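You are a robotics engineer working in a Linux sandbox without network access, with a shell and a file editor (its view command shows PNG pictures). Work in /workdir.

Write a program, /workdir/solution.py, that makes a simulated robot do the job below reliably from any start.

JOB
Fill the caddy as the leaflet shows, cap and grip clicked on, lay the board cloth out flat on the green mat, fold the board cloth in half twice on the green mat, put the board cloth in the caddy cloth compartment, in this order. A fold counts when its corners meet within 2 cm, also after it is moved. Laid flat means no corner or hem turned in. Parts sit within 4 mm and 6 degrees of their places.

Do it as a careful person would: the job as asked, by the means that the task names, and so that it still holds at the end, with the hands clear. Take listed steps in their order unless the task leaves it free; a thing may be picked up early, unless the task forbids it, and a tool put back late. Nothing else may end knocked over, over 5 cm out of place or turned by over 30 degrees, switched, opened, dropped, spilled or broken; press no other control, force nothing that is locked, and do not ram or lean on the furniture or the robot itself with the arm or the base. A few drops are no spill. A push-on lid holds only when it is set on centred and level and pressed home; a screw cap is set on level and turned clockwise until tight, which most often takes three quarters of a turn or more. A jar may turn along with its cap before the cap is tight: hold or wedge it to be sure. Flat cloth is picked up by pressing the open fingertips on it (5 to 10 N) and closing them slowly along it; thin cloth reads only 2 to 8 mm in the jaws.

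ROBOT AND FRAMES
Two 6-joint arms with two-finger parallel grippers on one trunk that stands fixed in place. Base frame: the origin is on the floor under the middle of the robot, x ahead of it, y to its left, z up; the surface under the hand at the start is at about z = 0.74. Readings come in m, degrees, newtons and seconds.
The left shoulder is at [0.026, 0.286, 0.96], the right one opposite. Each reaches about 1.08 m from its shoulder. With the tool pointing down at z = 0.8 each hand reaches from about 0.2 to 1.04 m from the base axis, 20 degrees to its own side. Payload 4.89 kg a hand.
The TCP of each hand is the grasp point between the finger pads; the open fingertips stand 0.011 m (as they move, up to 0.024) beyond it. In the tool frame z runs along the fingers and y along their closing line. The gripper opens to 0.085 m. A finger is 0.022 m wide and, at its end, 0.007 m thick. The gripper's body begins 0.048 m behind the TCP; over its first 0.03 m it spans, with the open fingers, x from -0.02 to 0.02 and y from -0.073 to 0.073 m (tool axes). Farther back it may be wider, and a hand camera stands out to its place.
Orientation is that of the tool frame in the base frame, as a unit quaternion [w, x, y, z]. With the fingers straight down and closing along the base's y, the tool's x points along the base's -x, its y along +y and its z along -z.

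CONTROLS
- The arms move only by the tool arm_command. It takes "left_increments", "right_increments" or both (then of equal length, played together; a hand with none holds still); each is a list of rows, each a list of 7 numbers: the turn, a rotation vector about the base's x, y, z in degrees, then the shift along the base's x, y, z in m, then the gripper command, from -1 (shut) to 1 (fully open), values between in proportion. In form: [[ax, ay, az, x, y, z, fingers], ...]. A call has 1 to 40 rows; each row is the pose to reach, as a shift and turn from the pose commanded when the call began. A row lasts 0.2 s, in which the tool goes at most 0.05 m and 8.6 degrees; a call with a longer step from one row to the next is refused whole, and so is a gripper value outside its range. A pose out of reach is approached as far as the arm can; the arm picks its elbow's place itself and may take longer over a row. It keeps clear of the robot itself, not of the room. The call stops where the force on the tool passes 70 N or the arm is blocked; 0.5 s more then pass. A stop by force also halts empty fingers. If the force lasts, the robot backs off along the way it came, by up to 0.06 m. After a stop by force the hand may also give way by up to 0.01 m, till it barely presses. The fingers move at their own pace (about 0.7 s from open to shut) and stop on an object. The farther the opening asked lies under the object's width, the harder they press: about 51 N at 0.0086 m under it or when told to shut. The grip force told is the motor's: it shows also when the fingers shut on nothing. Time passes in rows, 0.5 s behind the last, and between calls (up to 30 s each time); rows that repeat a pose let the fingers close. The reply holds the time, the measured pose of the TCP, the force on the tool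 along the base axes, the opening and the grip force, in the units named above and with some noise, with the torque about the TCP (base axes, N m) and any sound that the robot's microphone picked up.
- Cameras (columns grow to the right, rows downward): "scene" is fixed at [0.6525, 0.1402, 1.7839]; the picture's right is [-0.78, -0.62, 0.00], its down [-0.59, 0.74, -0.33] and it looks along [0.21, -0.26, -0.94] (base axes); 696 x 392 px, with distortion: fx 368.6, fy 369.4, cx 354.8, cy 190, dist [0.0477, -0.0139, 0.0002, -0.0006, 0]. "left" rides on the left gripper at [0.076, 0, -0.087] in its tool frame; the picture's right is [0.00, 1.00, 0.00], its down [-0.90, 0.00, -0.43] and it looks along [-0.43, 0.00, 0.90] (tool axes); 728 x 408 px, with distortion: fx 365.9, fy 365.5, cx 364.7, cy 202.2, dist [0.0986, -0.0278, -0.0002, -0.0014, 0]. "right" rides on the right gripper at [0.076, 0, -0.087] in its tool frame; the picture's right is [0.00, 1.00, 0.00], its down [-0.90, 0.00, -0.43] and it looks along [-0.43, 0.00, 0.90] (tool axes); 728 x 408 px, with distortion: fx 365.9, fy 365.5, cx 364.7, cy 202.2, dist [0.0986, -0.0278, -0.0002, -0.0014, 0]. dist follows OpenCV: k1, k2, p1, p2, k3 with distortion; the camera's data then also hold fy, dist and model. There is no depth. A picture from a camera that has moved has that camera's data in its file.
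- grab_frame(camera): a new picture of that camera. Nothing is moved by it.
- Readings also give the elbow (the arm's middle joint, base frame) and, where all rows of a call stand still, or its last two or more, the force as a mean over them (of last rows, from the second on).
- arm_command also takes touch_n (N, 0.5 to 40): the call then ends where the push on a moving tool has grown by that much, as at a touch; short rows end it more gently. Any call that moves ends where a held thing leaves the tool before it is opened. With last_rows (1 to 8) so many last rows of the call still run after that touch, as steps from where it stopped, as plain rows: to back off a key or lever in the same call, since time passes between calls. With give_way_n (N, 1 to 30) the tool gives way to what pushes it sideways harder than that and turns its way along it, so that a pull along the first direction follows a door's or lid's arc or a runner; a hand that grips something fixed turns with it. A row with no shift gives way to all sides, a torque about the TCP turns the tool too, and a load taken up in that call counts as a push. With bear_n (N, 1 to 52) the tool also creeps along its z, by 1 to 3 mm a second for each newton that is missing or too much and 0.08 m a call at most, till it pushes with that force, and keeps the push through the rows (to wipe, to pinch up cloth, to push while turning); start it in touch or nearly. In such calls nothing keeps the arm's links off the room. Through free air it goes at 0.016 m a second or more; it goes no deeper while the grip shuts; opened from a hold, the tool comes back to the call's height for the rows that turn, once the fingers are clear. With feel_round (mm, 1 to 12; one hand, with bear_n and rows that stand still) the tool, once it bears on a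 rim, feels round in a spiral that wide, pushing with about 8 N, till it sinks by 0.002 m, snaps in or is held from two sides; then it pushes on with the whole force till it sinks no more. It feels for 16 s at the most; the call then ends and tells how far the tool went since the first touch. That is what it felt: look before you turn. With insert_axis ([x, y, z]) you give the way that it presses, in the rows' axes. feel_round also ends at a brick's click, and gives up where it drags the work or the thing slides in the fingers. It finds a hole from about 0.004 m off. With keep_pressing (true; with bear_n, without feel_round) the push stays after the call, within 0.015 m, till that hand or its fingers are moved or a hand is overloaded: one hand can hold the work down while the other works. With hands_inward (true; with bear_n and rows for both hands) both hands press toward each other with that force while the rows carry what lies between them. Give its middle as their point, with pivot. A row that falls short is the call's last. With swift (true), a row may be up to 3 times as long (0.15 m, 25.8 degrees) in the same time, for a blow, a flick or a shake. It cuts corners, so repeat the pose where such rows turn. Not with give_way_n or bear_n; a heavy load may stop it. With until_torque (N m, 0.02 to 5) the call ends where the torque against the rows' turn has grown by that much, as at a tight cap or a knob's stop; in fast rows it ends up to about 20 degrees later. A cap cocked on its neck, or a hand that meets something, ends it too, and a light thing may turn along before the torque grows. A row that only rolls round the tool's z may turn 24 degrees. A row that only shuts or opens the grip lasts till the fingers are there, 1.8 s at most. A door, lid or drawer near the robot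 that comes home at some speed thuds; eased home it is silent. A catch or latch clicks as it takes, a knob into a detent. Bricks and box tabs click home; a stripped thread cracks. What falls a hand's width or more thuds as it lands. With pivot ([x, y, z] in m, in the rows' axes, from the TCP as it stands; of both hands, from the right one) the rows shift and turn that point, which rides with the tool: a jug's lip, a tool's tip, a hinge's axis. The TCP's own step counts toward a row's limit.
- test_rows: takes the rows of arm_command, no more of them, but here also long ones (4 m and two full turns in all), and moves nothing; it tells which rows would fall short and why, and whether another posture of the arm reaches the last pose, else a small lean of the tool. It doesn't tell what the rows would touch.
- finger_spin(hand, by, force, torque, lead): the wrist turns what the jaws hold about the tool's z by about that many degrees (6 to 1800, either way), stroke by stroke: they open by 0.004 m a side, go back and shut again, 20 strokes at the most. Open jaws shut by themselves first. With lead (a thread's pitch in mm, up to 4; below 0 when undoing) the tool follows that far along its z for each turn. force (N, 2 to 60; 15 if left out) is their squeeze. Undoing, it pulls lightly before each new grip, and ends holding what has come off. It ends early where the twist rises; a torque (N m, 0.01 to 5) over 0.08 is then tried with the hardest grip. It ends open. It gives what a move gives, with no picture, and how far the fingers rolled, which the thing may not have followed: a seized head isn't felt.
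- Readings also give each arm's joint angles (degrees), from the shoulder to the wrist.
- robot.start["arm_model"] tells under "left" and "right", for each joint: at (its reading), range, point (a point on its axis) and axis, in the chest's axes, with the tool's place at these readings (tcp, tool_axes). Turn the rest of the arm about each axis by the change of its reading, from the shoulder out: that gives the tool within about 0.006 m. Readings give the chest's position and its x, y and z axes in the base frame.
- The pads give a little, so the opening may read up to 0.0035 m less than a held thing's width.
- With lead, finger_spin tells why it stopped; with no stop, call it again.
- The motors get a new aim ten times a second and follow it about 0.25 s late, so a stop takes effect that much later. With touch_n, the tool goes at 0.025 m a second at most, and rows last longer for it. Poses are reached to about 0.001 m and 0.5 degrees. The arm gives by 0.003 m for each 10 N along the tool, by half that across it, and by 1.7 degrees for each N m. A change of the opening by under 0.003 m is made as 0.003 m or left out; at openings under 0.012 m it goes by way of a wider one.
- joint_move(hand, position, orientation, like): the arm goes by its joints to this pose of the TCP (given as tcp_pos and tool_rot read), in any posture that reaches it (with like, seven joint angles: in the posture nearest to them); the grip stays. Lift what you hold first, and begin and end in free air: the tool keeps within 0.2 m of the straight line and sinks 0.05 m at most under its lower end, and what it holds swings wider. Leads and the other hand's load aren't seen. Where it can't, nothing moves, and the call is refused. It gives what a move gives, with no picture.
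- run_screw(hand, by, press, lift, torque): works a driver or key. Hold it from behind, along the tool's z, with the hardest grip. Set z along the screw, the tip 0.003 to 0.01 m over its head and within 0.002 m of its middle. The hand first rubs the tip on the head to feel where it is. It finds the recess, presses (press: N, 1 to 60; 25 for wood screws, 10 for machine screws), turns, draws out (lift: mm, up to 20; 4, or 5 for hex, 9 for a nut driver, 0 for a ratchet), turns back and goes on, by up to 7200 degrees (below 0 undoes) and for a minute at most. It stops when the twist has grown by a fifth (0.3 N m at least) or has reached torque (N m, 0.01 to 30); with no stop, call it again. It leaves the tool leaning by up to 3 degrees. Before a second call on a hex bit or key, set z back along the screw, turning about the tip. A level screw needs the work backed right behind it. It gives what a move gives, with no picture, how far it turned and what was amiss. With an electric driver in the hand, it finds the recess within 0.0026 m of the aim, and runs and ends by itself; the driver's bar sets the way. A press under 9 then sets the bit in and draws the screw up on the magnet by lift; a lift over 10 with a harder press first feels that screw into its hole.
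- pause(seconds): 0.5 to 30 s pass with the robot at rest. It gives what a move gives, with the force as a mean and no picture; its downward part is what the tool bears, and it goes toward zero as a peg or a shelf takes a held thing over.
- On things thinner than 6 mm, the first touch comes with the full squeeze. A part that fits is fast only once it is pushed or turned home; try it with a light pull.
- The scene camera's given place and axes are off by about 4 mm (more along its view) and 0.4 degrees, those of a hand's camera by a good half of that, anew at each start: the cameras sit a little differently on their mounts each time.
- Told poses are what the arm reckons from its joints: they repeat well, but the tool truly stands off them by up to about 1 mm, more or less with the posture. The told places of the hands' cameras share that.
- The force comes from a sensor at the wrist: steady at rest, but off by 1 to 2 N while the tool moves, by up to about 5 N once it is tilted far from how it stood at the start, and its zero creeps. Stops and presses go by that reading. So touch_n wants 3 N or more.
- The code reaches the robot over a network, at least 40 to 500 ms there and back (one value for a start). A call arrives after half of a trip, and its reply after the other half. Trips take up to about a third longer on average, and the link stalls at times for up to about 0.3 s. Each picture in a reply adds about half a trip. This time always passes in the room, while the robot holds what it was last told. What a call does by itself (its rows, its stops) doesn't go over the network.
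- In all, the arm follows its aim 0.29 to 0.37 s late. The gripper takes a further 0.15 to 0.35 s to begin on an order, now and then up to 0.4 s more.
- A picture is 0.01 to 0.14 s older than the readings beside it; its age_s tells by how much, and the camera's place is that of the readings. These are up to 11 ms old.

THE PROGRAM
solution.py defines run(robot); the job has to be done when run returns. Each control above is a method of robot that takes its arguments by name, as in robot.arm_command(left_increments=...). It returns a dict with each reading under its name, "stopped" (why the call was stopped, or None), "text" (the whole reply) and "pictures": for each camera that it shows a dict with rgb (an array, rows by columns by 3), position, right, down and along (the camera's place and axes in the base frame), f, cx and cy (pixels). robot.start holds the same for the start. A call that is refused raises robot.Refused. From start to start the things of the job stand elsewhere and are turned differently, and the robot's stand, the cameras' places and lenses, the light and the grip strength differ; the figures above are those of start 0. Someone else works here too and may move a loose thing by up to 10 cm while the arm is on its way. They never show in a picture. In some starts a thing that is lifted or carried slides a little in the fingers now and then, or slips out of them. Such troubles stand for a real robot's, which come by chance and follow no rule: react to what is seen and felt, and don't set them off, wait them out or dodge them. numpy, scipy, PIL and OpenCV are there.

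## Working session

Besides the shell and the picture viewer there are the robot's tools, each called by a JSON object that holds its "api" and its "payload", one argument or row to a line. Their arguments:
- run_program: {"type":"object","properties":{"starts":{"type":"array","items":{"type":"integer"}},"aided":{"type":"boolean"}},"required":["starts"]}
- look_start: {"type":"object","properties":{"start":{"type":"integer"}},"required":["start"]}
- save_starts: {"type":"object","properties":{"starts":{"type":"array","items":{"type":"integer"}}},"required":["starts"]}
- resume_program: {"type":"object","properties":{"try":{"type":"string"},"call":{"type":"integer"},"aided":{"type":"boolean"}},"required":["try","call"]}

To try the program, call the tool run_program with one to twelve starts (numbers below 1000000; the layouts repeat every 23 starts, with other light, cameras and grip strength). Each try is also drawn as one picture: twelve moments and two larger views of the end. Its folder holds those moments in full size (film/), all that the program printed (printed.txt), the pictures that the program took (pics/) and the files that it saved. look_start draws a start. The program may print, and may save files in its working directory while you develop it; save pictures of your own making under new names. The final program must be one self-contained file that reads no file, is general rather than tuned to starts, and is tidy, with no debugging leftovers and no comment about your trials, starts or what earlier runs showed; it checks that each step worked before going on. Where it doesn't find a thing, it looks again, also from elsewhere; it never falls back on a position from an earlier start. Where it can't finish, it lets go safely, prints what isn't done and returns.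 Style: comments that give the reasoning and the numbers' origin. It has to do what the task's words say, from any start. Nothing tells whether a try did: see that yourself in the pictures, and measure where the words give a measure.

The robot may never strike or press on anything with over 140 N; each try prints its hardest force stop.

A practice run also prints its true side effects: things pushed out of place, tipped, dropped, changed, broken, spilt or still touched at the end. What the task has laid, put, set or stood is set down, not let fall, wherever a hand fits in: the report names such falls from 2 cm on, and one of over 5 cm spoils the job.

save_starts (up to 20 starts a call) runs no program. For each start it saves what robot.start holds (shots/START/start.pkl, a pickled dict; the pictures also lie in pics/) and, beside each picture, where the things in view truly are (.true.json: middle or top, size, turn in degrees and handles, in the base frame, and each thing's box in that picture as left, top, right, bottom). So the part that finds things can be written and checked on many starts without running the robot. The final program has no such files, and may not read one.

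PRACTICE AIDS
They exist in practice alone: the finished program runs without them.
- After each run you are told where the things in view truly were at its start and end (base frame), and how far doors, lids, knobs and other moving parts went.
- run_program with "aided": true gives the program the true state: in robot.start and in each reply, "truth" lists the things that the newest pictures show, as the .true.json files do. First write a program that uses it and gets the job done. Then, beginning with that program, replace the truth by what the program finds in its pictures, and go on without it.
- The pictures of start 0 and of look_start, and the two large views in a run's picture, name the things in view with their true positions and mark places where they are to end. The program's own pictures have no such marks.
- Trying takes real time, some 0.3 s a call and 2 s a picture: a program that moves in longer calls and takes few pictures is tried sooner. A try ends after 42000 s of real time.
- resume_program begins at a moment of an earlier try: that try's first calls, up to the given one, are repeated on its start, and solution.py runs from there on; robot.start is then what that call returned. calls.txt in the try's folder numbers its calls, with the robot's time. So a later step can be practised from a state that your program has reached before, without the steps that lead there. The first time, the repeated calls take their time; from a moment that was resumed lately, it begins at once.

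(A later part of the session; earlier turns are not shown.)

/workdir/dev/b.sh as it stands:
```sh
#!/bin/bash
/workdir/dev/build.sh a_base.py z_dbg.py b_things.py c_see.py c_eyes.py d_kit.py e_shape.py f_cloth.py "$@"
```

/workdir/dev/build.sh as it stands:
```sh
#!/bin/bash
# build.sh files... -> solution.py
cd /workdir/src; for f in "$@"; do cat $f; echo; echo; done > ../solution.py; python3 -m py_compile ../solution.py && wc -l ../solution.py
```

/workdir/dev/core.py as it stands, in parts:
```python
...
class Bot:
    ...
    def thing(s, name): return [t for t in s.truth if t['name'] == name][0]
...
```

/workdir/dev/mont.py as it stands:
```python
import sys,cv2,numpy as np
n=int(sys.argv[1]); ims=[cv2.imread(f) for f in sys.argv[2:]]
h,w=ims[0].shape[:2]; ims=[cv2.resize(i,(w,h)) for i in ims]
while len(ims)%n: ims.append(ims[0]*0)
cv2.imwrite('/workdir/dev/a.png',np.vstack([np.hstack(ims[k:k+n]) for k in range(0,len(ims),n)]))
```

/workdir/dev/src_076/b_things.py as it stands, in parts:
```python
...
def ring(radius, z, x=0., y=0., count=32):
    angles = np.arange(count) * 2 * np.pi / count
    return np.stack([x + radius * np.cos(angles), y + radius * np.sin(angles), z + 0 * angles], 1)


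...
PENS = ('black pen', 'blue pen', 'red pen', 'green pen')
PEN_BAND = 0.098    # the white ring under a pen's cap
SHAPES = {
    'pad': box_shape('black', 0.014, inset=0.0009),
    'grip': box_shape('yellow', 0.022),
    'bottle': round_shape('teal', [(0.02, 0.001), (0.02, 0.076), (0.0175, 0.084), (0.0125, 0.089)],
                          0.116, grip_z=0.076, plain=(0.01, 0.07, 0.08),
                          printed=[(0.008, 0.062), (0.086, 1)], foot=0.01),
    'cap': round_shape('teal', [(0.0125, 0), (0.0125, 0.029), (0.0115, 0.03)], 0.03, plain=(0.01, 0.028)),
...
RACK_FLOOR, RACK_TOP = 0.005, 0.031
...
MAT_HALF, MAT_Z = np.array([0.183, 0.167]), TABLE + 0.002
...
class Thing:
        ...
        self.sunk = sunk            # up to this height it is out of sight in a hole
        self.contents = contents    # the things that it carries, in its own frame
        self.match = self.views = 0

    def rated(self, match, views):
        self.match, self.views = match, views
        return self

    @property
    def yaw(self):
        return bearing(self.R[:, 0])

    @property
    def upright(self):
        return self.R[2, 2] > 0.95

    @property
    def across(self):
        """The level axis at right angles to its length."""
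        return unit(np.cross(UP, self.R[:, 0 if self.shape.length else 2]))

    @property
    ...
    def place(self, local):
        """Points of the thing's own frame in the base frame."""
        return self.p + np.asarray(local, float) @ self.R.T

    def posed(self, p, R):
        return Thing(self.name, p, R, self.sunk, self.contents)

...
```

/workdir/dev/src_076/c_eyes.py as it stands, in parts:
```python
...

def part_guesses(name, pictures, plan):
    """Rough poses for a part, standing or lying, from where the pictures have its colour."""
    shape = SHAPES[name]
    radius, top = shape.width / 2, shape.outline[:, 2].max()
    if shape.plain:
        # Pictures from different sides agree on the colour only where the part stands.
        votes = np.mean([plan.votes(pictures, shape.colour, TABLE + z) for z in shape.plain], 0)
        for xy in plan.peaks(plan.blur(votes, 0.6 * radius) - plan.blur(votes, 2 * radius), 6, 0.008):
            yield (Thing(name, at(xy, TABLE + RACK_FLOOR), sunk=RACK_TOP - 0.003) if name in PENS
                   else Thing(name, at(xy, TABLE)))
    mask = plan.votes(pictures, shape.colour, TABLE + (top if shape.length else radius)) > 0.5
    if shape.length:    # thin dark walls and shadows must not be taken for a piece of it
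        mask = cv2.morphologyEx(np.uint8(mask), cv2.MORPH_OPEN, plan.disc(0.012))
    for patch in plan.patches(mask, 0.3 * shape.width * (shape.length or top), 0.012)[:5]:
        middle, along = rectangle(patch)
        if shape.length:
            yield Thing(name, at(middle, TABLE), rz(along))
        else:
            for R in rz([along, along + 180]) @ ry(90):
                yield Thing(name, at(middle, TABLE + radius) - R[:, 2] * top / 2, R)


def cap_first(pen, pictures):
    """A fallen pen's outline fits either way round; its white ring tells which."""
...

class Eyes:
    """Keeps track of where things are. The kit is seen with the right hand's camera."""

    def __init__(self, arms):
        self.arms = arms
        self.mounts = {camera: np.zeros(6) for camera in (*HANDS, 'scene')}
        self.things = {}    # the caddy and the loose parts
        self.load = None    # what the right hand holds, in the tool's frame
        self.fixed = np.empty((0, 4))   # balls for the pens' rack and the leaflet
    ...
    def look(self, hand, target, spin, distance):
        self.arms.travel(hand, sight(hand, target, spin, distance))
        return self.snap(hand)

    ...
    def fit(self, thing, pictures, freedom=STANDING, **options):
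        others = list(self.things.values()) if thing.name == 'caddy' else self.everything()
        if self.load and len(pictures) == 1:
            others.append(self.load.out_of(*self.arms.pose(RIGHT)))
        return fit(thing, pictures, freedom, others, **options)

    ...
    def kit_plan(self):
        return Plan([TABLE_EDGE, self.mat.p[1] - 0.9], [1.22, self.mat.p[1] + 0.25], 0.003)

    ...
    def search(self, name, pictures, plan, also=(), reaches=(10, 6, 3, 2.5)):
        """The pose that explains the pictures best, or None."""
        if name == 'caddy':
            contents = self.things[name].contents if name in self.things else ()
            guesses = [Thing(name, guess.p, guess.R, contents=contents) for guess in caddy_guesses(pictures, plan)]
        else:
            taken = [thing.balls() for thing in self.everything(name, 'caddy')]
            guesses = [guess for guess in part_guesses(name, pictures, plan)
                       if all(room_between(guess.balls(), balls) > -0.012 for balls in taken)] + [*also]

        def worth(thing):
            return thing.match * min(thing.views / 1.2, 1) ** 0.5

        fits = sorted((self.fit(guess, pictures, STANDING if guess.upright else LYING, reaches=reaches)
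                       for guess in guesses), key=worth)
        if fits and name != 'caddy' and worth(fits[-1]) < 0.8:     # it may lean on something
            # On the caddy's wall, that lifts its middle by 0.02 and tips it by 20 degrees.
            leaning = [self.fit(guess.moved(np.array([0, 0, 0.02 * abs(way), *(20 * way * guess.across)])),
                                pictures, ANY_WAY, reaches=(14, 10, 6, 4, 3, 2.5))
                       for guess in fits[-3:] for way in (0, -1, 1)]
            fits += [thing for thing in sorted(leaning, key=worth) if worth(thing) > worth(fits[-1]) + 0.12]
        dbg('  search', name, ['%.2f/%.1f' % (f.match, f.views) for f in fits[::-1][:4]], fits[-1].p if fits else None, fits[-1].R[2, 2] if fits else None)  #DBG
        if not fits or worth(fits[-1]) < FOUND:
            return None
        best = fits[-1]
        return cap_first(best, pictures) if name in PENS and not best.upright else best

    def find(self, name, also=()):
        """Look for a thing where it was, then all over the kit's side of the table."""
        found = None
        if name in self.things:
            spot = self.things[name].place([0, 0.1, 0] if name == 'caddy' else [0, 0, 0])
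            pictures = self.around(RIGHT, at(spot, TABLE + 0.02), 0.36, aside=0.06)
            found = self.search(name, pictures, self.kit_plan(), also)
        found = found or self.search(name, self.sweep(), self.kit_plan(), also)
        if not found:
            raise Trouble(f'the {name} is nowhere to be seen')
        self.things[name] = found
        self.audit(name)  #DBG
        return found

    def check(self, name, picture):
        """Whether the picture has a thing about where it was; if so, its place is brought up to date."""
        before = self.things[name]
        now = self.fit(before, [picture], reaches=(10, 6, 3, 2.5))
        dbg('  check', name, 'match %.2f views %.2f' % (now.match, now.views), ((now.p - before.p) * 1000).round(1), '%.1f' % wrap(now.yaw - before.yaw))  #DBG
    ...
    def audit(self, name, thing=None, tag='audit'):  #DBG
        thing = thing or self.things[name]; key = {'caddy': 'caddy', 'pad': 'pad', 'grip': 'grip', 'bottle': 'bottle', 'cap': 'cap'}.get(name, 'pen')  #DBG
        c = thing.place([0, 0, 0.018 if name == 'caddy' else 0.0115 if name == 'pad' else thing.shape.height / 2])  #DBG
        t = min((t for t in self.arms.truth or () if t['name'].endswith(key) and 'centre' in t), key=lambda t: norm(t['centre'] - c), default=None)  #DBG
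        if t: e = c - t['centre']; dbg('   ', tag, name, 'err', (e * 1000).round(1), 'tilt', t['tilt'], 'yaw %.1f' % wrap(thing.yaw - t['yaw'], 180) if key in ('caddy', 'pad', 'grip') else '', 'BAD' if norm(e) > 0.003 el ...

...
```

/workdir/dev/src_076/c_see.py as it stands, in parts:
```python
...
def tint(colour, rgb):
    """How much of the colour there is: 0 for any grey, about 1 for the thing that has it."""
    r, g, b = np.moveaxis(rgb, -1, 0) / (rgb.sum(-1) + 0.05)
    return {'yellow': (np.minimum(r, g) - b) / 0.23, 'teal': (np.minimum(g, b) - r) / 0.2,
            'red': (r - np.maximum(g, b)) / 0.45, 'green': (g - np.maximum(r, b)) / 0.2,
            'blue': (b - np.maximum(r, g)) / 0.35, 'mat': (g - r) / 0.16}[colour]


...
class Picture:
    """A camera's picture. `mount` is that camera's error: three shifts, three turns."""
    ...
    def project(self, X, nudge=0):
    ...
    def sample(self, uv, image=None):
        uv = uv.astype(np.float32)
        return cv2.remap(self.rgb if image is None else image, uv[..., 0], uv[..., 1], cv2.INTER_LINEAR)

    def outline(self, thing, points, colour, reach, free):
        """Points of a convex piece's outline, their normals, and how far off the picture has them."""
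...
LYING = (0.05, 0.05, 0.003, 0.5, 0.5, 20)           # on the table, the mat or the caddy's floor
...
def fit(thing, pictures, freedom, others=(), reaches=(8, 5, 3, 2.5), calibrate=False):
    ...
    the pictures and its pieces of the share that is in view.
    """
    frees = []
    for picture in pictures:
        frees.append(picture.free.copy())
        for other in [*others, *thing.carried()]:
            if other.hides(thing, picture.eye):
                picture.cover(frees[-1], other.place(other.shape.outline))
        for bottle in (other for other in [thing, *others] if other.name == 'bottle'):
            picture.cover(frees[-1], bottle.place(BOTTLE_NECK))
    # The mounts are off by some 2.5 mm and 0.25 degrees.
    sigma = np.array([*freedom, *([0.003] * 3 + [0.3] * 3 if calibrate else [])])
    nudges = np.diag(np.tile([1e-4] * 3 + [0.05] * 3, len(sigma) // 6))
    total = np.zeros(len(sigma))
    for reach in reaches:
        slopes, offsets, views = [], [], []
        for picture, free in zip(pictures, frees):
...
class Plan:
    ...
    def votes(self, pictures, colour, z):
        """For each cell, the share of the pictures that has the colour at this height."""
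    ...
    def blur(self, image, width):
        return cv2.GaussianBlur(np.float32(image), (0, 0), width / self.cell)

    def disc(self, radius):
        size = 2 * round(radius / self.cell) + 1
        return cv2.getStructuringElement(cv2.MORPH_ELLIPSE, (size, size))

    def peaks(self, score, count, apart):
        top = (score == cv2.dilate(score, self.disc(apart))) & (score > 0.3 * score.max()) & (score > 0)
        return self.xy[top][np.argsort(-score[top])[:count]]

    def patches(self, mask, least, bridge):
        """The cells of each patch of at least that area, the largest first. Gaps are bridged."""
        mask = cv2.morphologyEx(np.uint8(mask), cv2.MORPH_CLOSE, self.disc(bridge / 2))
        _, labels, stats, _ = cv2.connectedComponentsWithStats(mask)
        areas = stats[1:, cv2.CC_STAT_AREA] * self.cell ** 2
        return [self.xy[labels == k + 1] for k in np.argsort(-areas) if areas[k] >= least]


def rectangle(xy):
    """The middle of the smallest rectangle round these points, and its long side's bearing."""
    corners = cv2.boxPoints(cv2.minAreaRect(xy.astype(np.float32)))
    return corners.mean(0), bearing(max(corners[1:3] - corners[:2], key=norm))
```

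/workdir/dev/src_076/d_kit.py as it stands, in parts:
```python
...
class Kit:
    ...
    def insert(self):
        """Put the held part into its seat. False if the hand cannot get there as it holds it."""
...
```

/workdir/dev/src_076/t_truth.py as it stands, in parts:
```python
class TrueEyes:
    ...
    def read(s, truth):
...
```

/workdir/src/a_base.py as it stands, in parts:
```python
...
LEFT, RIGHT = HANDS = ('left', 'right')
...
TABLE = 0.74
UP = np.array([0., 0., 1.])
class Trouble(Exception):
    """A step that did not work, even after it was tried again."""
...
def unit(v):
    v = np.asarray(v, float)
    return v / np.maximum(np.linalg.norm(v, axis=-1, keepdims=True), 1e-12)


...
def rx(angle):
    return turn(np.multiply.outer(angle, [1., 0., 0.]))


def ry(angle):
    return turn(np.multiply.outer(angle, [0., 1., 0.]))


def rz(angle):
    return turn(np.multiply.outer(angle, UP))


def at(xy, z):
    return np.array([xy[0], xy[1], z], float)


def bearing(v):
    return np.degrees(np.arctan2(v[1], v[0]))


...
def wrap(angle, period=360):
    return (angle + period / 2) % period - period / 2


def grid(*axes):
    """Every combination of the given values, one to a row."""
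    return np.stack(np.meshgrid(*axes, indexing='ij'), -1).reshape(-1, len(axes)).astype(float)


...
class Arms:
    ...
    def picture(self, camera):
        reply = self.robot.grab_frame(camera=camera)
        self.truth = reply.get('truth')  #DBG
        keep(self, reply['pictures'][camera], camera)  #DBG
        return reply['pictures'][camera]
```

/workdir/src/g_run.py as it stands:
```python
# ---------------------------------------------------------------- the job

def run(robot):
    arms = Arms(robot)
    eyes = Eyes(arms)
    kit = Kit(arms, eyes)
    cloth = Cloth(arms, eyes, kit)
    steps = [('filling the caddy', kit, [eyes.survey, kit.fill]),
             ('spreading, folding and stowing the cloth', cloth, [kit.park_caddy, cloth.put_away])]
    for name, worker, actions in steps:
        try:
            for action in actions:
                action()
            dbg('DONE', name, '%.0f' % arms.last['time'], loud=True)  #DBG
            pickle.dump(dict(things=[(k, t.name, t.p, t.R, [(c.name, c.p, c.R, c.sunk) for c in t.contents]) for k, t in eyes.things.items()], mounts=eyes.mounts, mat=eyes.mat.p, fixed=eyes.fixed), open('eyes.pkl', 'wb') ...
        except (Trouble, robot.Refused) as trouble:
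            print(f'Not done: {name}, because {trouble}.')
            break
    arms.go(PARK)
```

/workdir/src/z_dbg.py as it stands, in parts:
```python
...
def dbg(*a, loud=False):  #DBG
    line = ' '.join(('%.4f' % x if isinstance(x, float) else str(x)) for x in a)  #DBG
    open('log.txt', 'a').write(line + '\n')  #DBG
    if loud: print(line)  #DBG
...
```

View /workdir/dev/a.png

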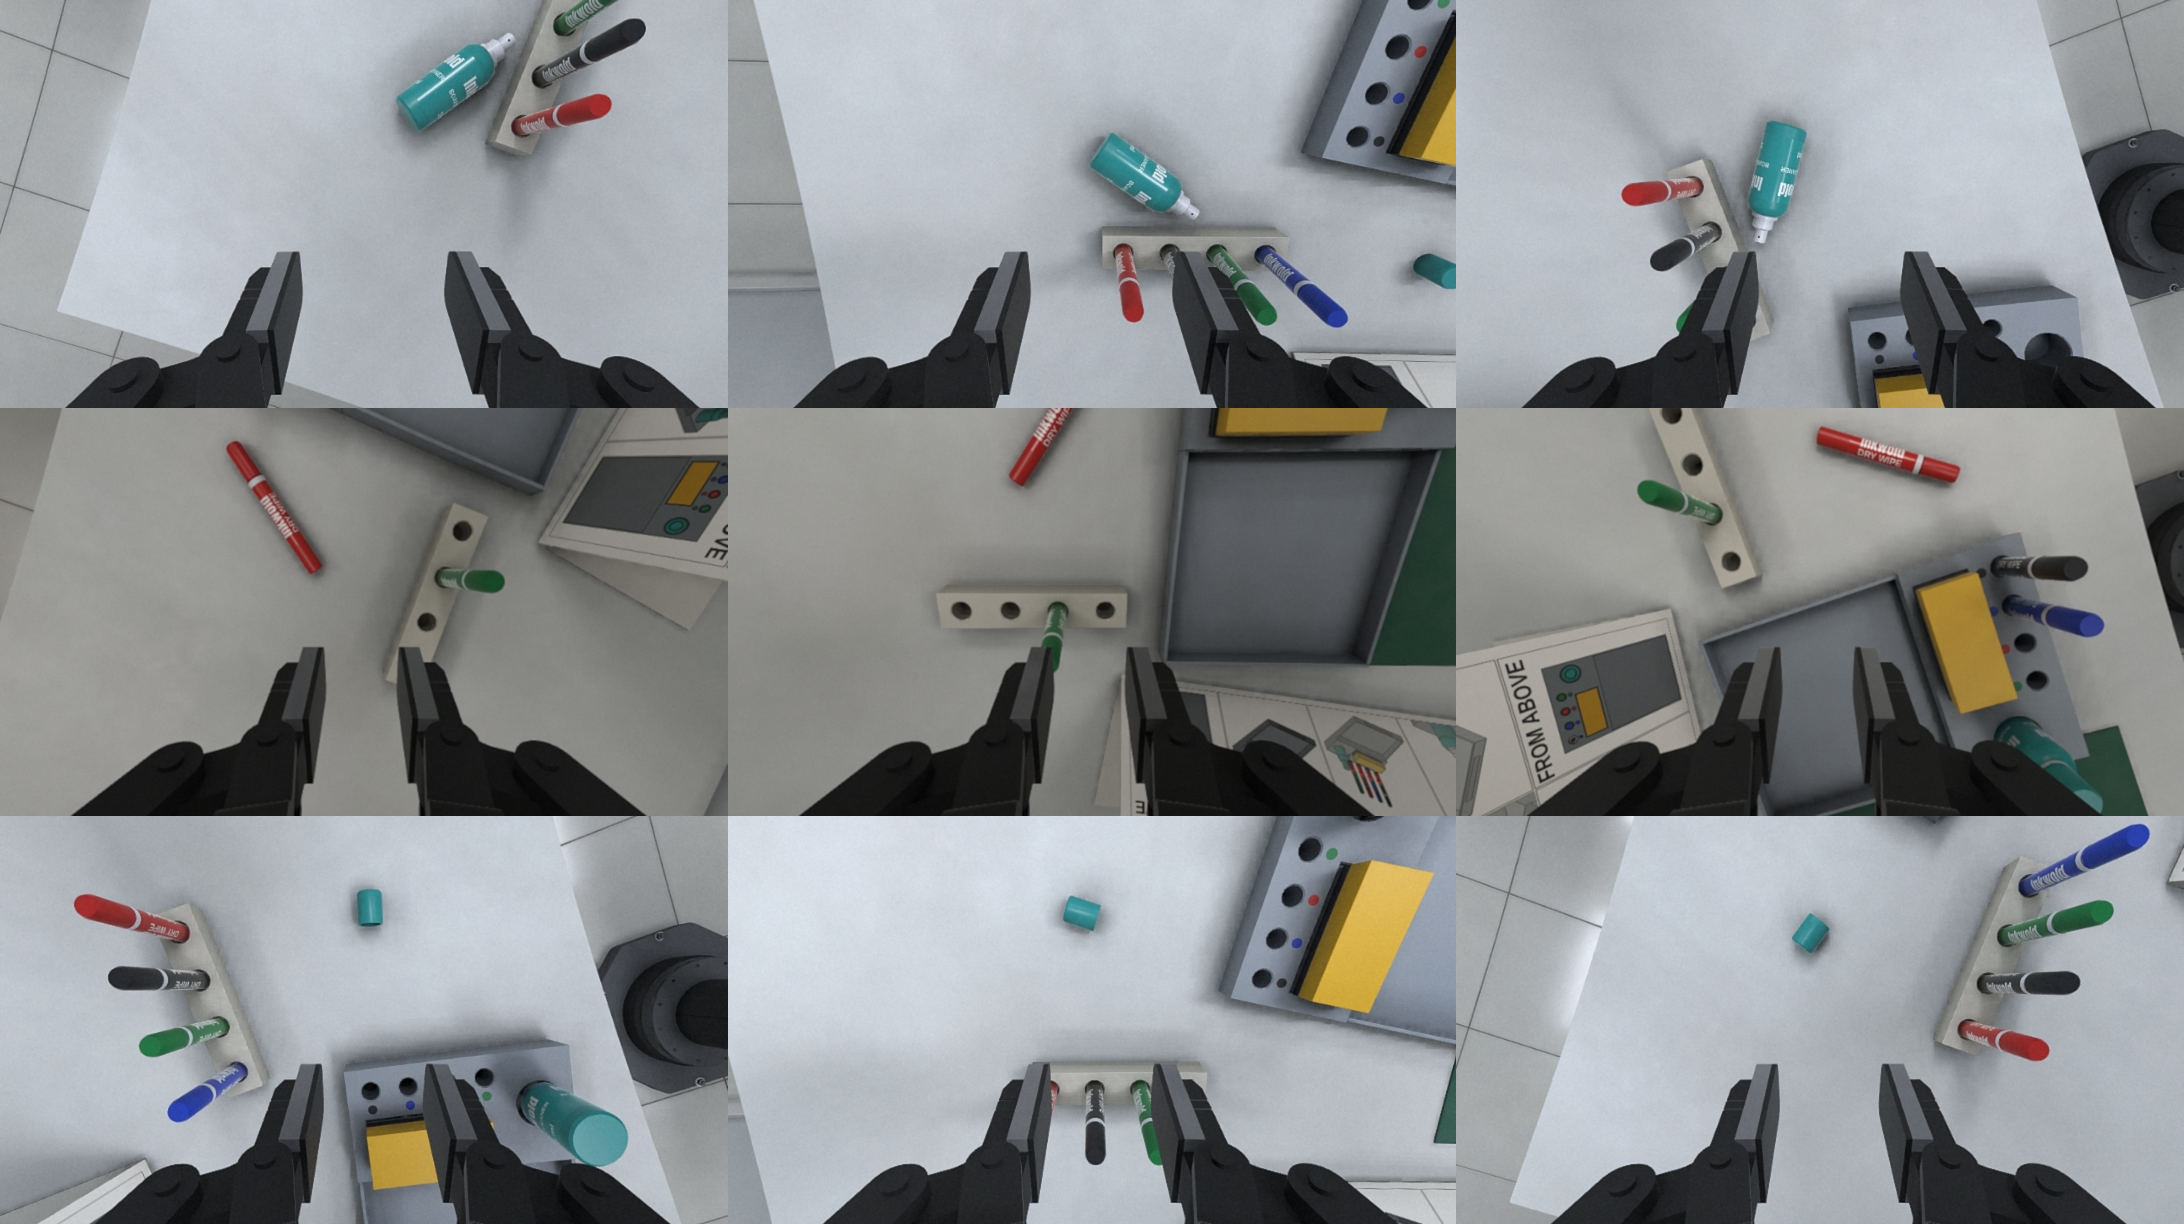

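```bash
cd /workdir; dev/b.sh g_run.py; cat > dev/off.py <<'E'
import sys,glob,re,pickle,cv2,numpy as np
sys.path.insert(0,'/workdir'); import solution; from solution import *
def load(d,name,mount=None):
    d='/workdir/runs/'+d if not d.startswith('/') else d
    k=pickle.load(open(f'{d}/{name}.pkl','rb')); k['rgb']=cv2.imread(f'{d}/{name}.png')[:,:,::-1]
    c=k['camera']; s=k['state']; hand=None
    if c in HANDS: hand=(np.array(s[c+'_tcp_pos']),Rotation.from_quat(np.roll(s[c+'_tool_rot'],-1)).as_matrix(),s[c+'_finger_gap'])
    P=Picture(k,np.zeros(6) if mount is None else mount,hand); P.k=k; return P
def eyes(y0):
    class A: truth=None
    e=Eyes(A()); e.mat=Thing('mat',[0.835,y0,MAT_Z]); return e
solution.dbg=lambda *a,**k: print(*a)
E
cat > dev/x.py <<'E'
from off import *
pics=[load('077_start30','v%03d_right'%n) for n in (43,44,45)]
e=eyes(.108); plan=e.kit_plan()
for g in part_guesses('red pen',pics,plan): print(g.p,g.R[:,2].round(2))
v=plan.votes(pics,'red',TABLE+.0078); cv2.imwrite('a.png',cv2.resize(np.uint8(v*255)[20:110,100:200],None,fx=5,fy=5,interpolation=0))
print([t for t in pics[0].k['truth'] if 'pen' in t['name']])
E
cd dev; python3 x.py
```

```text
2084 ../solution.py
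[ 0.765 -0.333  0.745] [0. 0. 1.]
[ 0.816 -0.402  0.745] [0. 0. 1.]
[ 0.765 -0.369  0.745] [0. 0. 1.]
[ 0.78  -0.378  0.745] [0. 0. 1.]
[ 0.822 -0.375  0.745] [0. 0. 1.]
[ 0.7544 -0.367   0.7478] [ 0.8 -0.6  0. ]
[ 0.8616 -0.4474  0.7478] [-0.8  0.6  0. ]
[{'name': 'kit pen', 'centre': [0.717, -0.248, 0.812], 'size': [0.016, 0.016, 0.134], 'yaw': -78.0, 'tilt': 0, 'foot_top_z': [0.745, 0.879]}, {'name': 'kit pen', 'centre': [0.717, -0.212, 0.812], 'size': [0.016, 0.016, 0.134], 'yaw': -115.0, 'tilt': 0, 'foot_top_z': [0.745, 0.879]}, {'name': 'kit pen', 'centre': [0.774, -0.378, 0.748], 'size': [0.016, 0.016, 0.134], 'yaw': -127.0, 'tilt': 90, 'foot_top_z': [0.74, 0.756]}, {'name': 'kit pen', 'centre': [0.945, -0.382, 0.812], 'size': [0.016, 0.016, 0.134], 'yaw': -90.0, 'tilt': 0, 'foot_top_z': [0.745, 0.879]}]
```

View /workdir/dev/a.png

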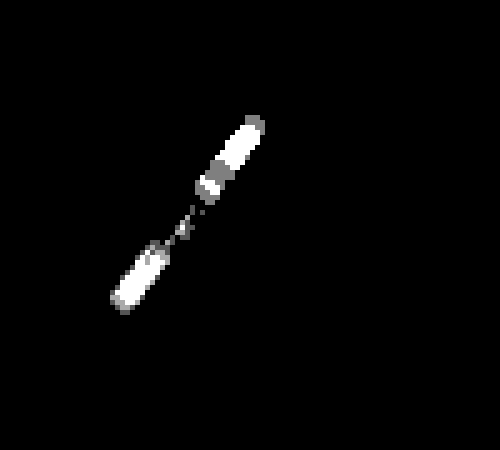

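```bash
cd /workdir; cp -r src dev/src_077; python3 - <<'E'
import re
s=open('src/c_eyes.py').read()
a=s.index('def part_guesses'); b=s.index('class Eyes')
new='''def box_guesses(name, pictures, plan):
    shape = SHAPES[name]
    mask = np.uint8(plan.votes(pictures, shape.colour, TABLE + shape.height) > 0.5)
    mask = cv2.morphologyEx(mask, cv2.MORPH_OPEN, plan.disc(0.012))   # no thin dark walls and shadows
    for patch in plan.patches(mask, 0.3 * shape.width * shape.length, 0.012)[:5]:
        middle, along = rectangle(patch)
        yield Thing(name, at(middle, TABLE), rz(along))


def round_guesses(name, pictures, plan):
    """Rough poses for a round part, standing or lying, from where the pictures have its colour."""
    shape = SHAPES[name]
    radius, half = shape.width / 2, shape.outline[:, 2].max() / 2
    # Pictures from different sides agree on the colour only where the part stands.
    votes = np.mean([plan.votes(pictures, shape.colour, TABLE + z) for z in shape.plain], 0)
    for xy in plan.peaks(plan.blur(votes, 0.6 * radius) - plan.blur(votes, 2 * radius), 6, 0.008):
        yield (Thing(name, at(xy, TABLE + RACK_FLOOR), sunk=RACK_TOP - 0.003) if name in PENS
               else Thing(name, at(xy, TABLE)))
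    # Lying, it has its colour at both ends, whatever is printed between them, and not around.
    votes = plan.votes(pictures, shape.colour, TABLE + radius)
    cells, yaws = np.arange(-26, 27) * plan.cell, np.arange(0, 180, 5)
    scores = []
    for yaw in yaws:
        along, aside = abs(grid(cells, cells) @ rz(yaw)[:2, :2]).T.reshape(2, len(cells), -1)
        beyond = np.maximum(along - half, aside - radius)
        ends, around = (beyond < 0) & (along > half - 0.03), (beyond > 0) & (beyond < 0.008)
        scores.append(cv2.filter2D(votes, -1, ends / ends.sum() - around / around.sum()))
    for xy in plan.peaks(np.max(scores, 0), 4, 0.015):
        R = rz(yaws[plan.read(np.argmax(scores, 0), xy)]) @ ry(90)
        yield Thing(name, at(xy, TABLE + radius) - R[:, 2] * half, R)


def right_way_round(part, pictures):
    """A fallen part's outline fits either way round; a detail at one end tells which."""
    length = part.shape.outline[:, 2].max()
    other = part.posed(part.place([0, 0, length]), part.R @ rx(180)).rated(part.match, part.views)

    def evidence(thing, picture):
        def colours(points):
            return picture.sample(picture.project(points)[None])[0]

        if part.name in PENS:       # the white ring under its cap
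            return colours(thing.place(ring(0.003, PEN_BAND, count=6))).min()
        if part.name == 'bottle':   # its foot is as wide as its body, its shoulder is not
            aside = unit(np.cross(thing.R[:, 2], thing.p - picture.eye))
            edges = thing.place([0, 0, 0.003]) + np.outer([-0.018, -0.016, 0.016, 0.018], aside)
            return tint('teal', colours(edges)).clip(0, 1).mean()
        # The cap's mouth is dark, as far as it faces the camera.
        facing = max(unit(thing.p - picture.eye) @ thing.R[:, 2], 0)
        return facing * (1 - np.median(colours(thing.place(ring(0.005, 0))).sum(-1)))

    dbg('  round', [[round(float(evidence(t, p)), 2) for p in pictures] for t in (part, other)])  #DBG
    return max(part, other, key=lambda thing: sum(evidence(thing, picture) for picture in pictures))


'''
s=s[:a]+new+s[b:]
s=s.replace("guesses = [guess for guess in part_guesses(name, pictures, plan)\n","guesses = (box_guesses if SHAPES[name].length else round_guesses)(name, pictures, plan)\n            guesses = [guess for guess in guesses\n")
s=s.replace("""        best = fits[-1]
        return cap_first(best, pictures) if name in PENS and not best.upright else best
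""","""        return fits[-1]
""")
s=s.replace("""            raise Trouble(f'the {name} is nowhere to be seen')
        self.things[name] = found
""","""            raise Trouble(f'the {name} is nowhere to be seen')
        if found.lying:
            # Each end in turn is looked at from 35 degrees off the vertical.
            axis = unit(found.R[:, 2] * [1, 1, 0])
            spin = wrap(bearing(axis) + 90, 180)
            pictures = [self.look(RIGHT, found.middle + way * axis, spin, 0.3) for way in (-0.2, 0.2)]
            found = right_way_round(self.fit(found, pictures, LYING), pictures)
        self.things[name] = found
""")
open('src/c_eyes.py','w').write(s)
s=open('src/b_things.py').read()
s=s.replace('''    @property
    def across(self):''','''    @property
    def lying(self):
        return self.R[2, 2] < 0.7

    @property
    def across(self):''')
open('src/b_things.py','w').write(s)
E
dev/b.sh g_run.py; cat > dev/x.py <<'E'
from off import *
for d,ns,name,y0 in [('077_start30',(43,44,45),'red pen',.108),('077_start30',range(46,52),'red pen',.108),('077_start34',(23,24,25),'bottle',.108),('077_start44',(27,28,29),'bottle',.058),('077_start34',(42,43,44),'cap',.108)]:
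    pics=[load(d,'v%03d_right'%n) for n in ns]
    e=eyes(y0); plan=e.kit_plan(); e.arms.truth=pics[0].k['truth']
    f=e.search(name,pics,plan)
    if f: f=right_way_round(f,pics); e.audit(name,f); print(f.R[:,2])
E
cd dev; python3 x.py; grep -A8 "SLIPPED black" ../runs/044_start22/log.txt; ls ../runs/044_start22 | head -3
```

```text
2116 ../solution.py
  search red pen ['0.90/2.5', '0.55/1.5', '0.49/2.7', '0.44/1.2'] [ 0.827  -0.4221  0.746 ] -0.0005228245017118404
  round [[0.22, 0.0, 0.97], [0.18, 0.17, 0.19]]
    audit red pen err [-0.5 -3.8 -2.1] tilt 90  BAD
[-0.7989  0.6014 -0.0005]
  search red pen ['0.95/1.9', '0.66/1.9', '0.40/2.9', '0.44/1.0'] [ 0.8296 -0.4203  0.7503] 0.0010075267623647088
  round [[0.17, 1.02, 0.0, 0.0, 0.0, 0.19], [0.17, 0.19, 0.0, 0.0, 0.0, 0.29]]
    audit red pen err [ 1.8 -2.5  2.3] tilt 90  BAD
[-0.8041  0.5945  0.001 ]
  search bottle ['0.86/3.0', '0.39/3.0', '1.00/0.2', '0.36/3.0'] [ 0.8442 -0.4962  0.7575] 0.0005936247660054924
  round [[0.88, 0.91, 0.81], [0.33, 0.44, 0.23]]
    audit bottle err [ 1.3  1.4 -2.4] tilt 90  BAD
[0.5716 0.8206 0.0006]
  search bottle ['0.95/2.9', '0.45/3.0', '0.43/2.9', '0.30/1.7'] [ 1.0329 -0.2491  0.7574] 0.00034083665619439387
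  round [[0.77, 0.79, 0.76], [0.08, 0.18, 0.13]]
    audit bottle err [-31.6   3.1  -2.6] tilt 90  BAD
[-0.9923  0.124   0.0003]
  search cap ['0.94/3.0', '0.63/3.0', '0.47/1.0', '0.45/0.8'] [ 0.7691 -0.4532  0.7509] -0.00079720932714297
  round [[-0.0, -0.0, -0.03], [0.0, -0.0, -0.0]]
    audit cap err [ 0.4  1.1 -2.1] tilt 90  
[-0.2915 -0.9566  0.0008]
SLIPPED black pen 221.5000 [ 0.7816 -0.3912  0.9725]
  pic v037_right 227.0000
  pic v038_right 230.8000
  pic v039_right 234.5000
  search black pen ['0.99/2.7', '0.99/2.7', '0.78/2.0', '0.47/1.0'] [ 0.7883 -0.3759  0.7478] -0.0010
    audit black pen err [ 0.7  0.7 -0.2] tilt 90  
   found black pen [ 0.7883 -0.3759  0.7478] -0.0010
take black pen [ 0.7883 -0.3759  0.7478] lean 31 roll 53 [-0.015   0.      0.1551] 0.0136 False
  pic v040_right 237.1000
calls.txt
film.png
log.txt
```

```bash
cd /workdir; python3 dev/mont.py 3 runs/077_start44/v02[789]_right.png; python3 -c "
import pickle;print([t for t in pickle.load(open('runs/077_start44/v027_right.pkl','rb'))['truth'] if 'bottle' in t['name']])"
```

```text
[{'name': 'cleaner bottle', 'centre': [1.007, -0.245, 0.76], 'size': [0.04, 0.04, 0.116], 'yaw': 83.0, 'tilt': 90, 'foot_top_z': [0.736, 0.784]}]
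```

View /workdir/dev/a.png

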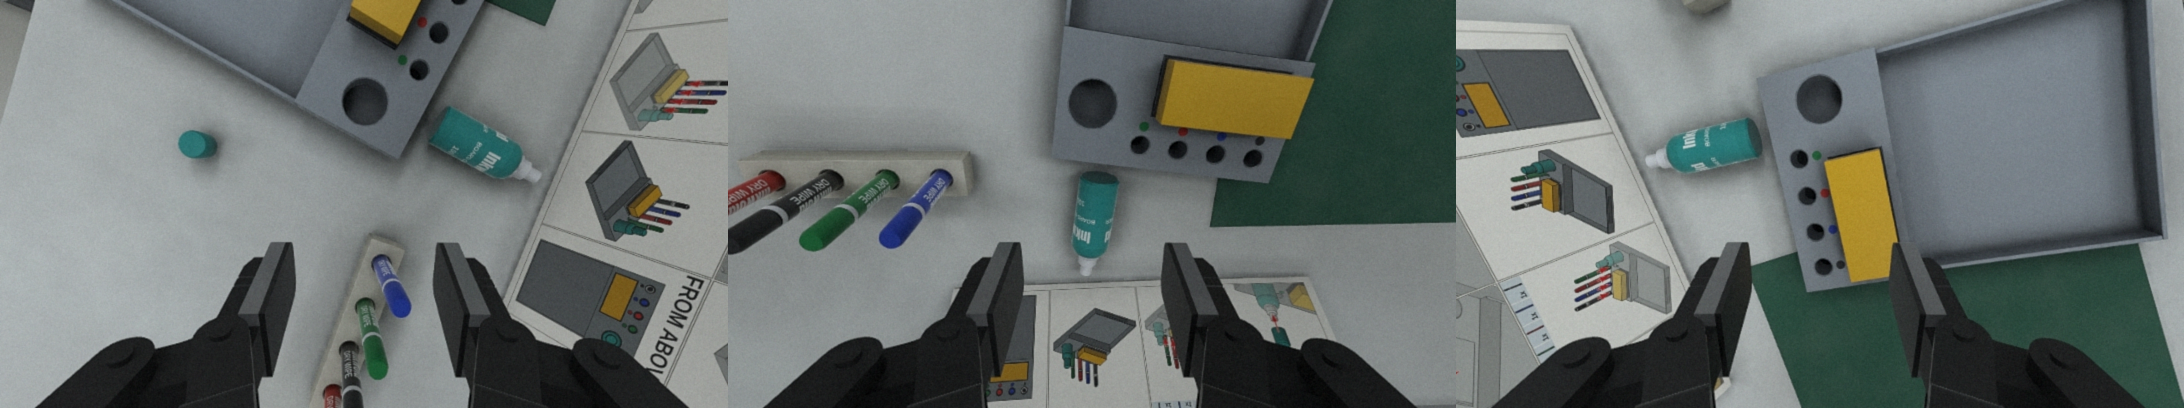

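```bash
cd /workdir; python3 - <<'E'
s=open('src/c_eyes.py').read()
a=s.index('    def evidence(thing, picture):'); b=s.index("    dbg('  round'")
s=s[:a]+'''    def evidence(thing, picture):
        rgb = picture.sample(picture.project(thing.place(ring(0.003, 0 if part.name == 'cap' else WHITE_AT)))[None])
        if part.name == 'cap':      # its mouth is darker than its top
            return -np.median(rgb.sum(-1)) if (thing.p - picture.eye) @ thing.R[:, 2] > 0 else 0
        return np.median(rgb.min(-1))

'''+s[b:]
open('src/c_eyes.py','w').write(s)
s=open('src/b_things.py').read()
s=s.replace("PEN_BAND = 0.098    # the white ring under a pen's cap","WHITE_AT = 0.098    # the height of a pen's white ring, and of the bottle's white neck")
open('src/b_things.py','w').write(s)
E
dev/b.sh g_run.py; cd dev; python3 x.py
```

```text
2108 ../solution.py
  search red pen ['0.90/2.5', '0.55/1.5', '0.49/2.7', '0.44/1.2'] [ 0.827  -0.4221  0.746 ] -0.0005228245017118404
  round [[0.32, 0.0, 1.07], [0.37, 0.18, 0.24]]
    audit red pen err [-0.5 -3.8 -2.1] tilt 90  BAD
[-0.7989  0.6014 -0.0005]
  search red pen ['0.95/1.9', '0.66/1.9', '0.40/2.9', '0.44/1.0'] [ 0.8296 -0.4203  0.7503] 0.0010075267623647088
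  round [[0.17, 1.1, 0.72, 0.0, 0.0, 0.24], [0.18, 0.37, 0.0, 0.0, 0.0, 0.39]]
    audit red pen err [ 1.8 -2.5  2.3] tilt 90  BAD
[-0.8041  0.5945  0.001 ]
  search bottle ['0.86/3.0', '0.39/3.0', '1.00/0.2', '0.36/3.0'] [ 0.8442 -0.4962  0.7575] 0.0005936247660054924
  round [[0.97, 0.91, 0.98], [0.59, 0.69, 0.75]]
    audit bottle err [ 1.3  1.4 -2.4] tilt 90  BAD
[0.5716 0.8206 0.0006]
  search bottle ['0.95/2.9', '0.45/3.0', '0.43/2.9', '0.30/1.7'] [ 1.0329 -0.2491  0.7574] 0.00034083665619439387
  round [[0.21, 0.52, 0.52], [0.53, 0.26, 0.3]]
    audit bottle err [-31.6   3.1  -2.6] tilt 90  BAD
[-0.9923  0.124   0.0003]
  search cap ['0.94/3.0', '0.63/3.0', '0.47/1.0', '0.45/0.8'] [ 0.7691 -0.4532  0.7509] -0.00079720932714297
  round [[0.0, 0.0, -1.66], [-0.99, 0.0, 0.0]]
    audit cap err [ 0.4  1.1 -2.1] tilt 90  
[-0.2915 -0.9566  0.0008]
```

```bash
cd /workdir; python3 - <<'E'
s=open('src/c_see.py').read()
s=s.replace("if other.name == 'bottle'):","if other.name == 'bottle' and not other.lying):")
open('src/c_see.py','w').write(s)
s=open('src/b_things.py').read()
s=s.replace("printed=[(0.008, 0.062), (0.086, 1)]","printed=[(0.016, 0.066)]")
open('src/b_things.py','w').write(s)
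E
dev/b.sh g_run.py; cat > dev/x2.py <<'E'
from off import *
for d,ns,name,y0 in [('077_start34',(23,24,25),'bottle',.108),('077_start44',(27,28,29),'bottle',.058),('077_start34',(26,27),'bottle',.108),('077_start44',(30,31),'bottle',.058)]:
    pics=[load(d,'v%03d_right'%n) for n in ns]
    e=eyes(y0); plan=e.kit_plan(); e.arms.truth=pics[0].k['truth']
    f=e.search(name,pics,plan)
    o=f.posed(f.place([0,0,0.089]),f.R@rx(180))
    for t in (f,o):
        for reaches in [(8,5,3,2.5),(8,5,3,1.5),(8,5,3,1.0)]:
            t2=fit(t,pics,LYING,reaches=reaches); print('%.2f'%t2.match,end=' ')
        e.audit(name,t2)
E
cd dev; python3 x2.py
```

```text
2108 ../solution.py
  search bottle ['0.86/3.0', '0.32/3.0', '0.32/3.0', '0.32/2.2'] [ 0.8437 -0.497   0.7572] 0.0008183595992888981
0.84 0.92 0.91     audit bottle err [ 1.8  1.9 -5.7] tilt 90  BAD
0.85 0.95 0.96     audit bottle err [-15.6 -23.1  -4.2] tilt 90  BAD
  search bottle ['0.82/3.0', '0.43/3.0', '0.42/3.0', '0.37/3.0'] [ 1.0336 -0.2492  0.7568] 0.0008491632858832927
0.83 0.88 0.87     audit bottle err [-30.5   3.1  -4. ] tilt 90  BAD
0.97 0.96 0.95     audit bottle err [ 0.4 -0.9 -3.7] tilt 90  BAD
  search bottle ['0.96/2.0', '0.74/1.0', '0.67/1.2', '0.51/1.2'] [ 0.8427 -0.5028  0.7621] -0.0037012271172236827
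0.96 0.95 0.94     audit bottle err [-0.5 -4.9  2. ] tilt 90  BAD
0.92 0.88 0.84     audit bottle err [-15.2 -26.7  -5. ] tilt 90  BAD
  search bottle ['0.90/2.0', '0.62/1.5', '0.48/1.7', '0.43/1.5'] [ 1.0366 -0.2485  0.7553] 0.0018945975064111433
0.92 0.86 0.82     audit bottle err [-27.9   3.6  -4.8] tilt 90  BAD
1.00 1.00 1.00     audit bottle err [ 0.1 -0.3 -3. ] tilt 90  BAD
```

```bash
cd /workdir; cp dev/src_077/c_see.py src/; python3 - <<'E'
s=open('src/b_things.py').read()
s=s.replace("printed=[(0.016, 0.066)]","printed=[(0.008, 0.062), (0.086, 1)]")
s=s.replace("WHITE_AT = 0.098    # the height of a pen's white ring, and of the bottle's white neck","PEN_BAND = 0.098    # the white ring under a pen's cap")
open('src/b_things.py','w').write(s)
s=open('src/c_eyes.py').read()
a=s.index('    def evidence(thing, picture):'); b=s.index("    dbg('  round'")
s=s[:a]+'''    def evidence(thing, picture):
        def colours(z, by=0):
            return picture.sample(picture.project(thing.place(ring(0.003, z, count=8)) + by)[None])

        if part.name in PENS:
            return max(colours(PEN_BAND + z, 0.007 * UP).min() for z in (-0.003, 0, 0.003))
        # Seen end on, the cap's mouth is darker than its top, and the bottle's foot than its neck.
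        facing = max(unit(thing.p - picture.eye) @ thing.R[:, 2], 0)
        return facing * ({'cap': 0.4, 'bottle': 0.7}[part.name] - colours(0).mean())

'''+s[b:]
open('src/c_eyes.py','w').write(s)
E
dev/b.sh g_run.py; cd dev; python3 x.py
```

```text
2112 ../solution.py
  search red pen ['0.90/2.5', '0.55/1.5', '0.49/2.7', '0.44/1.2'] [ 0.827  -0.4221  0.746 ] -0.0005228245017118404
  round [[1.0, 0.0, 1.06], [0.19, 0.18, 0.44]]
    audit red pen err [-0.5 -3.8 -2.1] tilt 90  BAD
[-0.7989  0.6014 -0.0005]
  search red pen ['0.95/1.9', '0.66/1.9', '0.40/2.9', '0.44/1.0'] [ 0.8296 -0.4203  0.7503] 0.0010075267623647088
  round [[0.16, 0.92, 0.0, 0.0, 0.0, 0.94], [0.17, 0.25, 0.0, 0.0, 0.0, 0.43]]
    audit red pen err [ 1.8 -2.5  2.3] tilt 90  BAD
[-0.8041  0.5945  0.001 ]
  search bottle ['0.86/3.0', '0.39/3.0', '1.00/0.2', '0.36/3.0'] [ 0.8442 -0.4962  0.7575] 0.0005936247660054924
  round [[0.03, 0.01, 0.0], [0.0, 0.0, 0.0]]
    audit bottle err [ 1.3  1.4 -2.4] tilt 90  BAD
[0.5716 0.8206 0.0006]
  search bottle ['0.95/2.9', '0.45/3.0', '0.43/2.9', '0.30/1.7'] [ 1.0329 -0.2491  0.7574] 0.00034083665619439387
  round [[0.0, 0.0, 0.0], [0.06, 0.14, 0.08]]
    audit bottle err [-4.8 -0.2 -2.6] tilt 90  BAD
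[ 0.9923 -0.124  -0.0003]
  search cap ['0.94/3.0', '0.63/3.0', '0.47/1.0', '0.45/0.8'] [ 0.7691 -0.4532  0.7509] -0.00079720932714297
  round [[-0.0, -0.0, -0.01], [0.01, -0.0, -0.0]]
    audit cap err [ 0.4  1.1 -2.1] tilt 90  
[-0.2915 -0.9566  0.0008]
```

```bash
cd /workdir; grep -n "black" runs/077_start40/log.txt | cut -c1-150 | head -40; grep -h "load black" runs/077*/log.txt
```

```text
18:  search black pen ['1.00/3.0', '0.52/1.0', '0.34/2.4', '0.31/2.0'] [ 0.9445 -0.4774  0.745 ] 1.0000
124:take black pen [ 0.9445 -0.4774  0.745 ] lean 15 roll -51 [0.     0.     0.1498] 0.0128 True
126:  check black pen match 0.96 views 1.00 [ 0.1 -0.2 -0. ] -1.2
127:    audit black pen err [-0.4  0.4 -0. ] tilt 0  
129:  check black pen match 0.98 views 1.00 [ 0.2 -0.1 -0. ] 11.0
130:    audit black pen err [-0.2  0.2 -0. ] tilt 0  
133:put black pen [ 0.9567 -0.1692  0.8672] roll -32 [-0.015   0.      0.1488]
135:  load black pen match 0.44 views 0.44 [-0.  -0.1 -0.5]
136:    inhand black pen err [-0.2  0.3 -0.1] tilt 0  
137:  set down black pen [ 0.78   -0.4481  0.74  ] [ 0.0001  0.0003 -0.0003]
138:take black pen [ 0.78   -0.4481  0.74  ] lean 15 roll -1 [0.     0.     0.1548] 0.0140 True
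140:  check black pen match 0.62 views 1.00 [-0.4  1.2 -0. ] -3.1
141:    audit black pen err [-0.4  1.1 -0. ] tilt 0  
143:  check black pen match 0.70 views 1.00 [ 0.5 -0.3 -0. ] 0.1
144:    audit black pen err [ 0.1  0.8 -0. ] tilt 0  
147:put black pen [ 0.9569 -0.1709  0.867 ] roll -136 [-0.015   0.      0.1488]
149:  load black pen match 0.15 views 0.38 [ 0.  -0.  -3.5]
150:    inhand black pen err [-0.4  0.3 -0.2] tilt 0  
151:  set down black pen [ 0.78   -0.4481  0.74  ] [ 0.      0.0001 -0.0001]
152:take black pen [ 0.78   -0.4481  0.74  ] lean 15 roll -1 [0.     0.     0.1548] 0.0140 True
154:  check black pen match 0.59 views 1.00 [-1.1  0.3 -0. ] -0.4
155:    audit black pen err [ 0.  -0.1 -0. ] tilt 0  
156:MOVED black pen False
160:  search black pen ['0.84/3.0', '0.48/1.0', '0.39/0.8', '0.32/1.7'] [ 0.7797 -0.4471  0.745 ] 1.0000
161:    audit black pen err [-0.3  0.9  5. ] tilt 0  BAD
162:take black pen [ 0.7797 -0.4471  0.745 ] lean 15 roll 1 [0.     0.     0.1498] 0.0140 True
164:  check black pen match 1.00 views 1.00 [-1.9 -0.5 -0. ] 0.8
165:    audit black pen err [-2.2  0.4  5. ] tilt 0  BAD
167:  check black pen match 0.97 views 1.00 [ 0.1  0.2 -0. ] 4.4
168:    audit black pen err [-2.1  0.6  5. ] tilt 0  BAD
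171:put black pen [ 0.9573 -0.1704  0.8669] roll -134 [-0.015   0.      0.1488]
173:  load black pen match 0.19 views 0.35 [-0.1 -0.   6.1]
174:    inhand black pen err [1.5 1.1 4.9] tilt 0  BAD
175:  set down black pen [ 0.78   -0.4481  0.74  ] [-0.0001  0.0003  0.005 ]
176:take black pen [ 0.78   -0.4481  0.74  ] lean 15 roll -0 [0.     0.     0.1548] 0.0140 True
178:  check black pen match 0.59 views 1.00 [-2.9 -0.5 -0. ] -1.2
179:    audit black pen err [ 2.   0.9 -0. ] tilt 0  
180:MOVED black pen False
184:  search black pen ['0.85/3.0', '0.37/1.5', '0.37/1.0', '0.35/1.0'] [ 0.7778 -0.4478  0.745 ] 1.0000
185:    audit black pen err [-0.2  1.2  5. ] tilt 0  BAD
  load black pen match 0.63 views 0.44 [-0.  -0.  -0.8]
  load black pen match 0.98 views 0.45 [-0.1 -0.6  3.6]
  load black pen match 0.62 views 0.45 [-0.2 -0.2  0.2]
  load black pen match 0.91 views 0.45 [ 0.  -0.  -0.1]
  load black pen match 1.00 views 0.45 [ 0.8  0.7 -1. ]
  load black pen match 1.00 views 0.44 [0.  0.2 0.2]
  load black pen match 0.44 views 0.44 [-0.  -0.1 -0.5]
  load black pen match 0.15 views 0.38 [ 0.  -0.  -3.5]
  load black pen match 0.19 views 0.35 [-0.1 -0.   6.1]
  load black pen match 0.00 views 0.35 [-0.  -0.   0.4]
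  load black pen match 0.20 views 0.35 [ 0.  -0.  -0.8]
  load black pen match 0.04 views 0.36 [-0.  -0.   3.5]
  load black pen match 0.36 views 0.35 [-0.1 -0.1 -0.4]
  load black pen match 1.00 views 0.46 [-0.1 -0.1 -1.2]
  load black pen match 0.95 views 0.44 [-0.  -0.1  1.4]
  load black pen match 0.47 views 0.44 [-0.  -0.2  1.6]
  load black pen match 0.50 views 0.36 [-0.1  0.   1.7]
```

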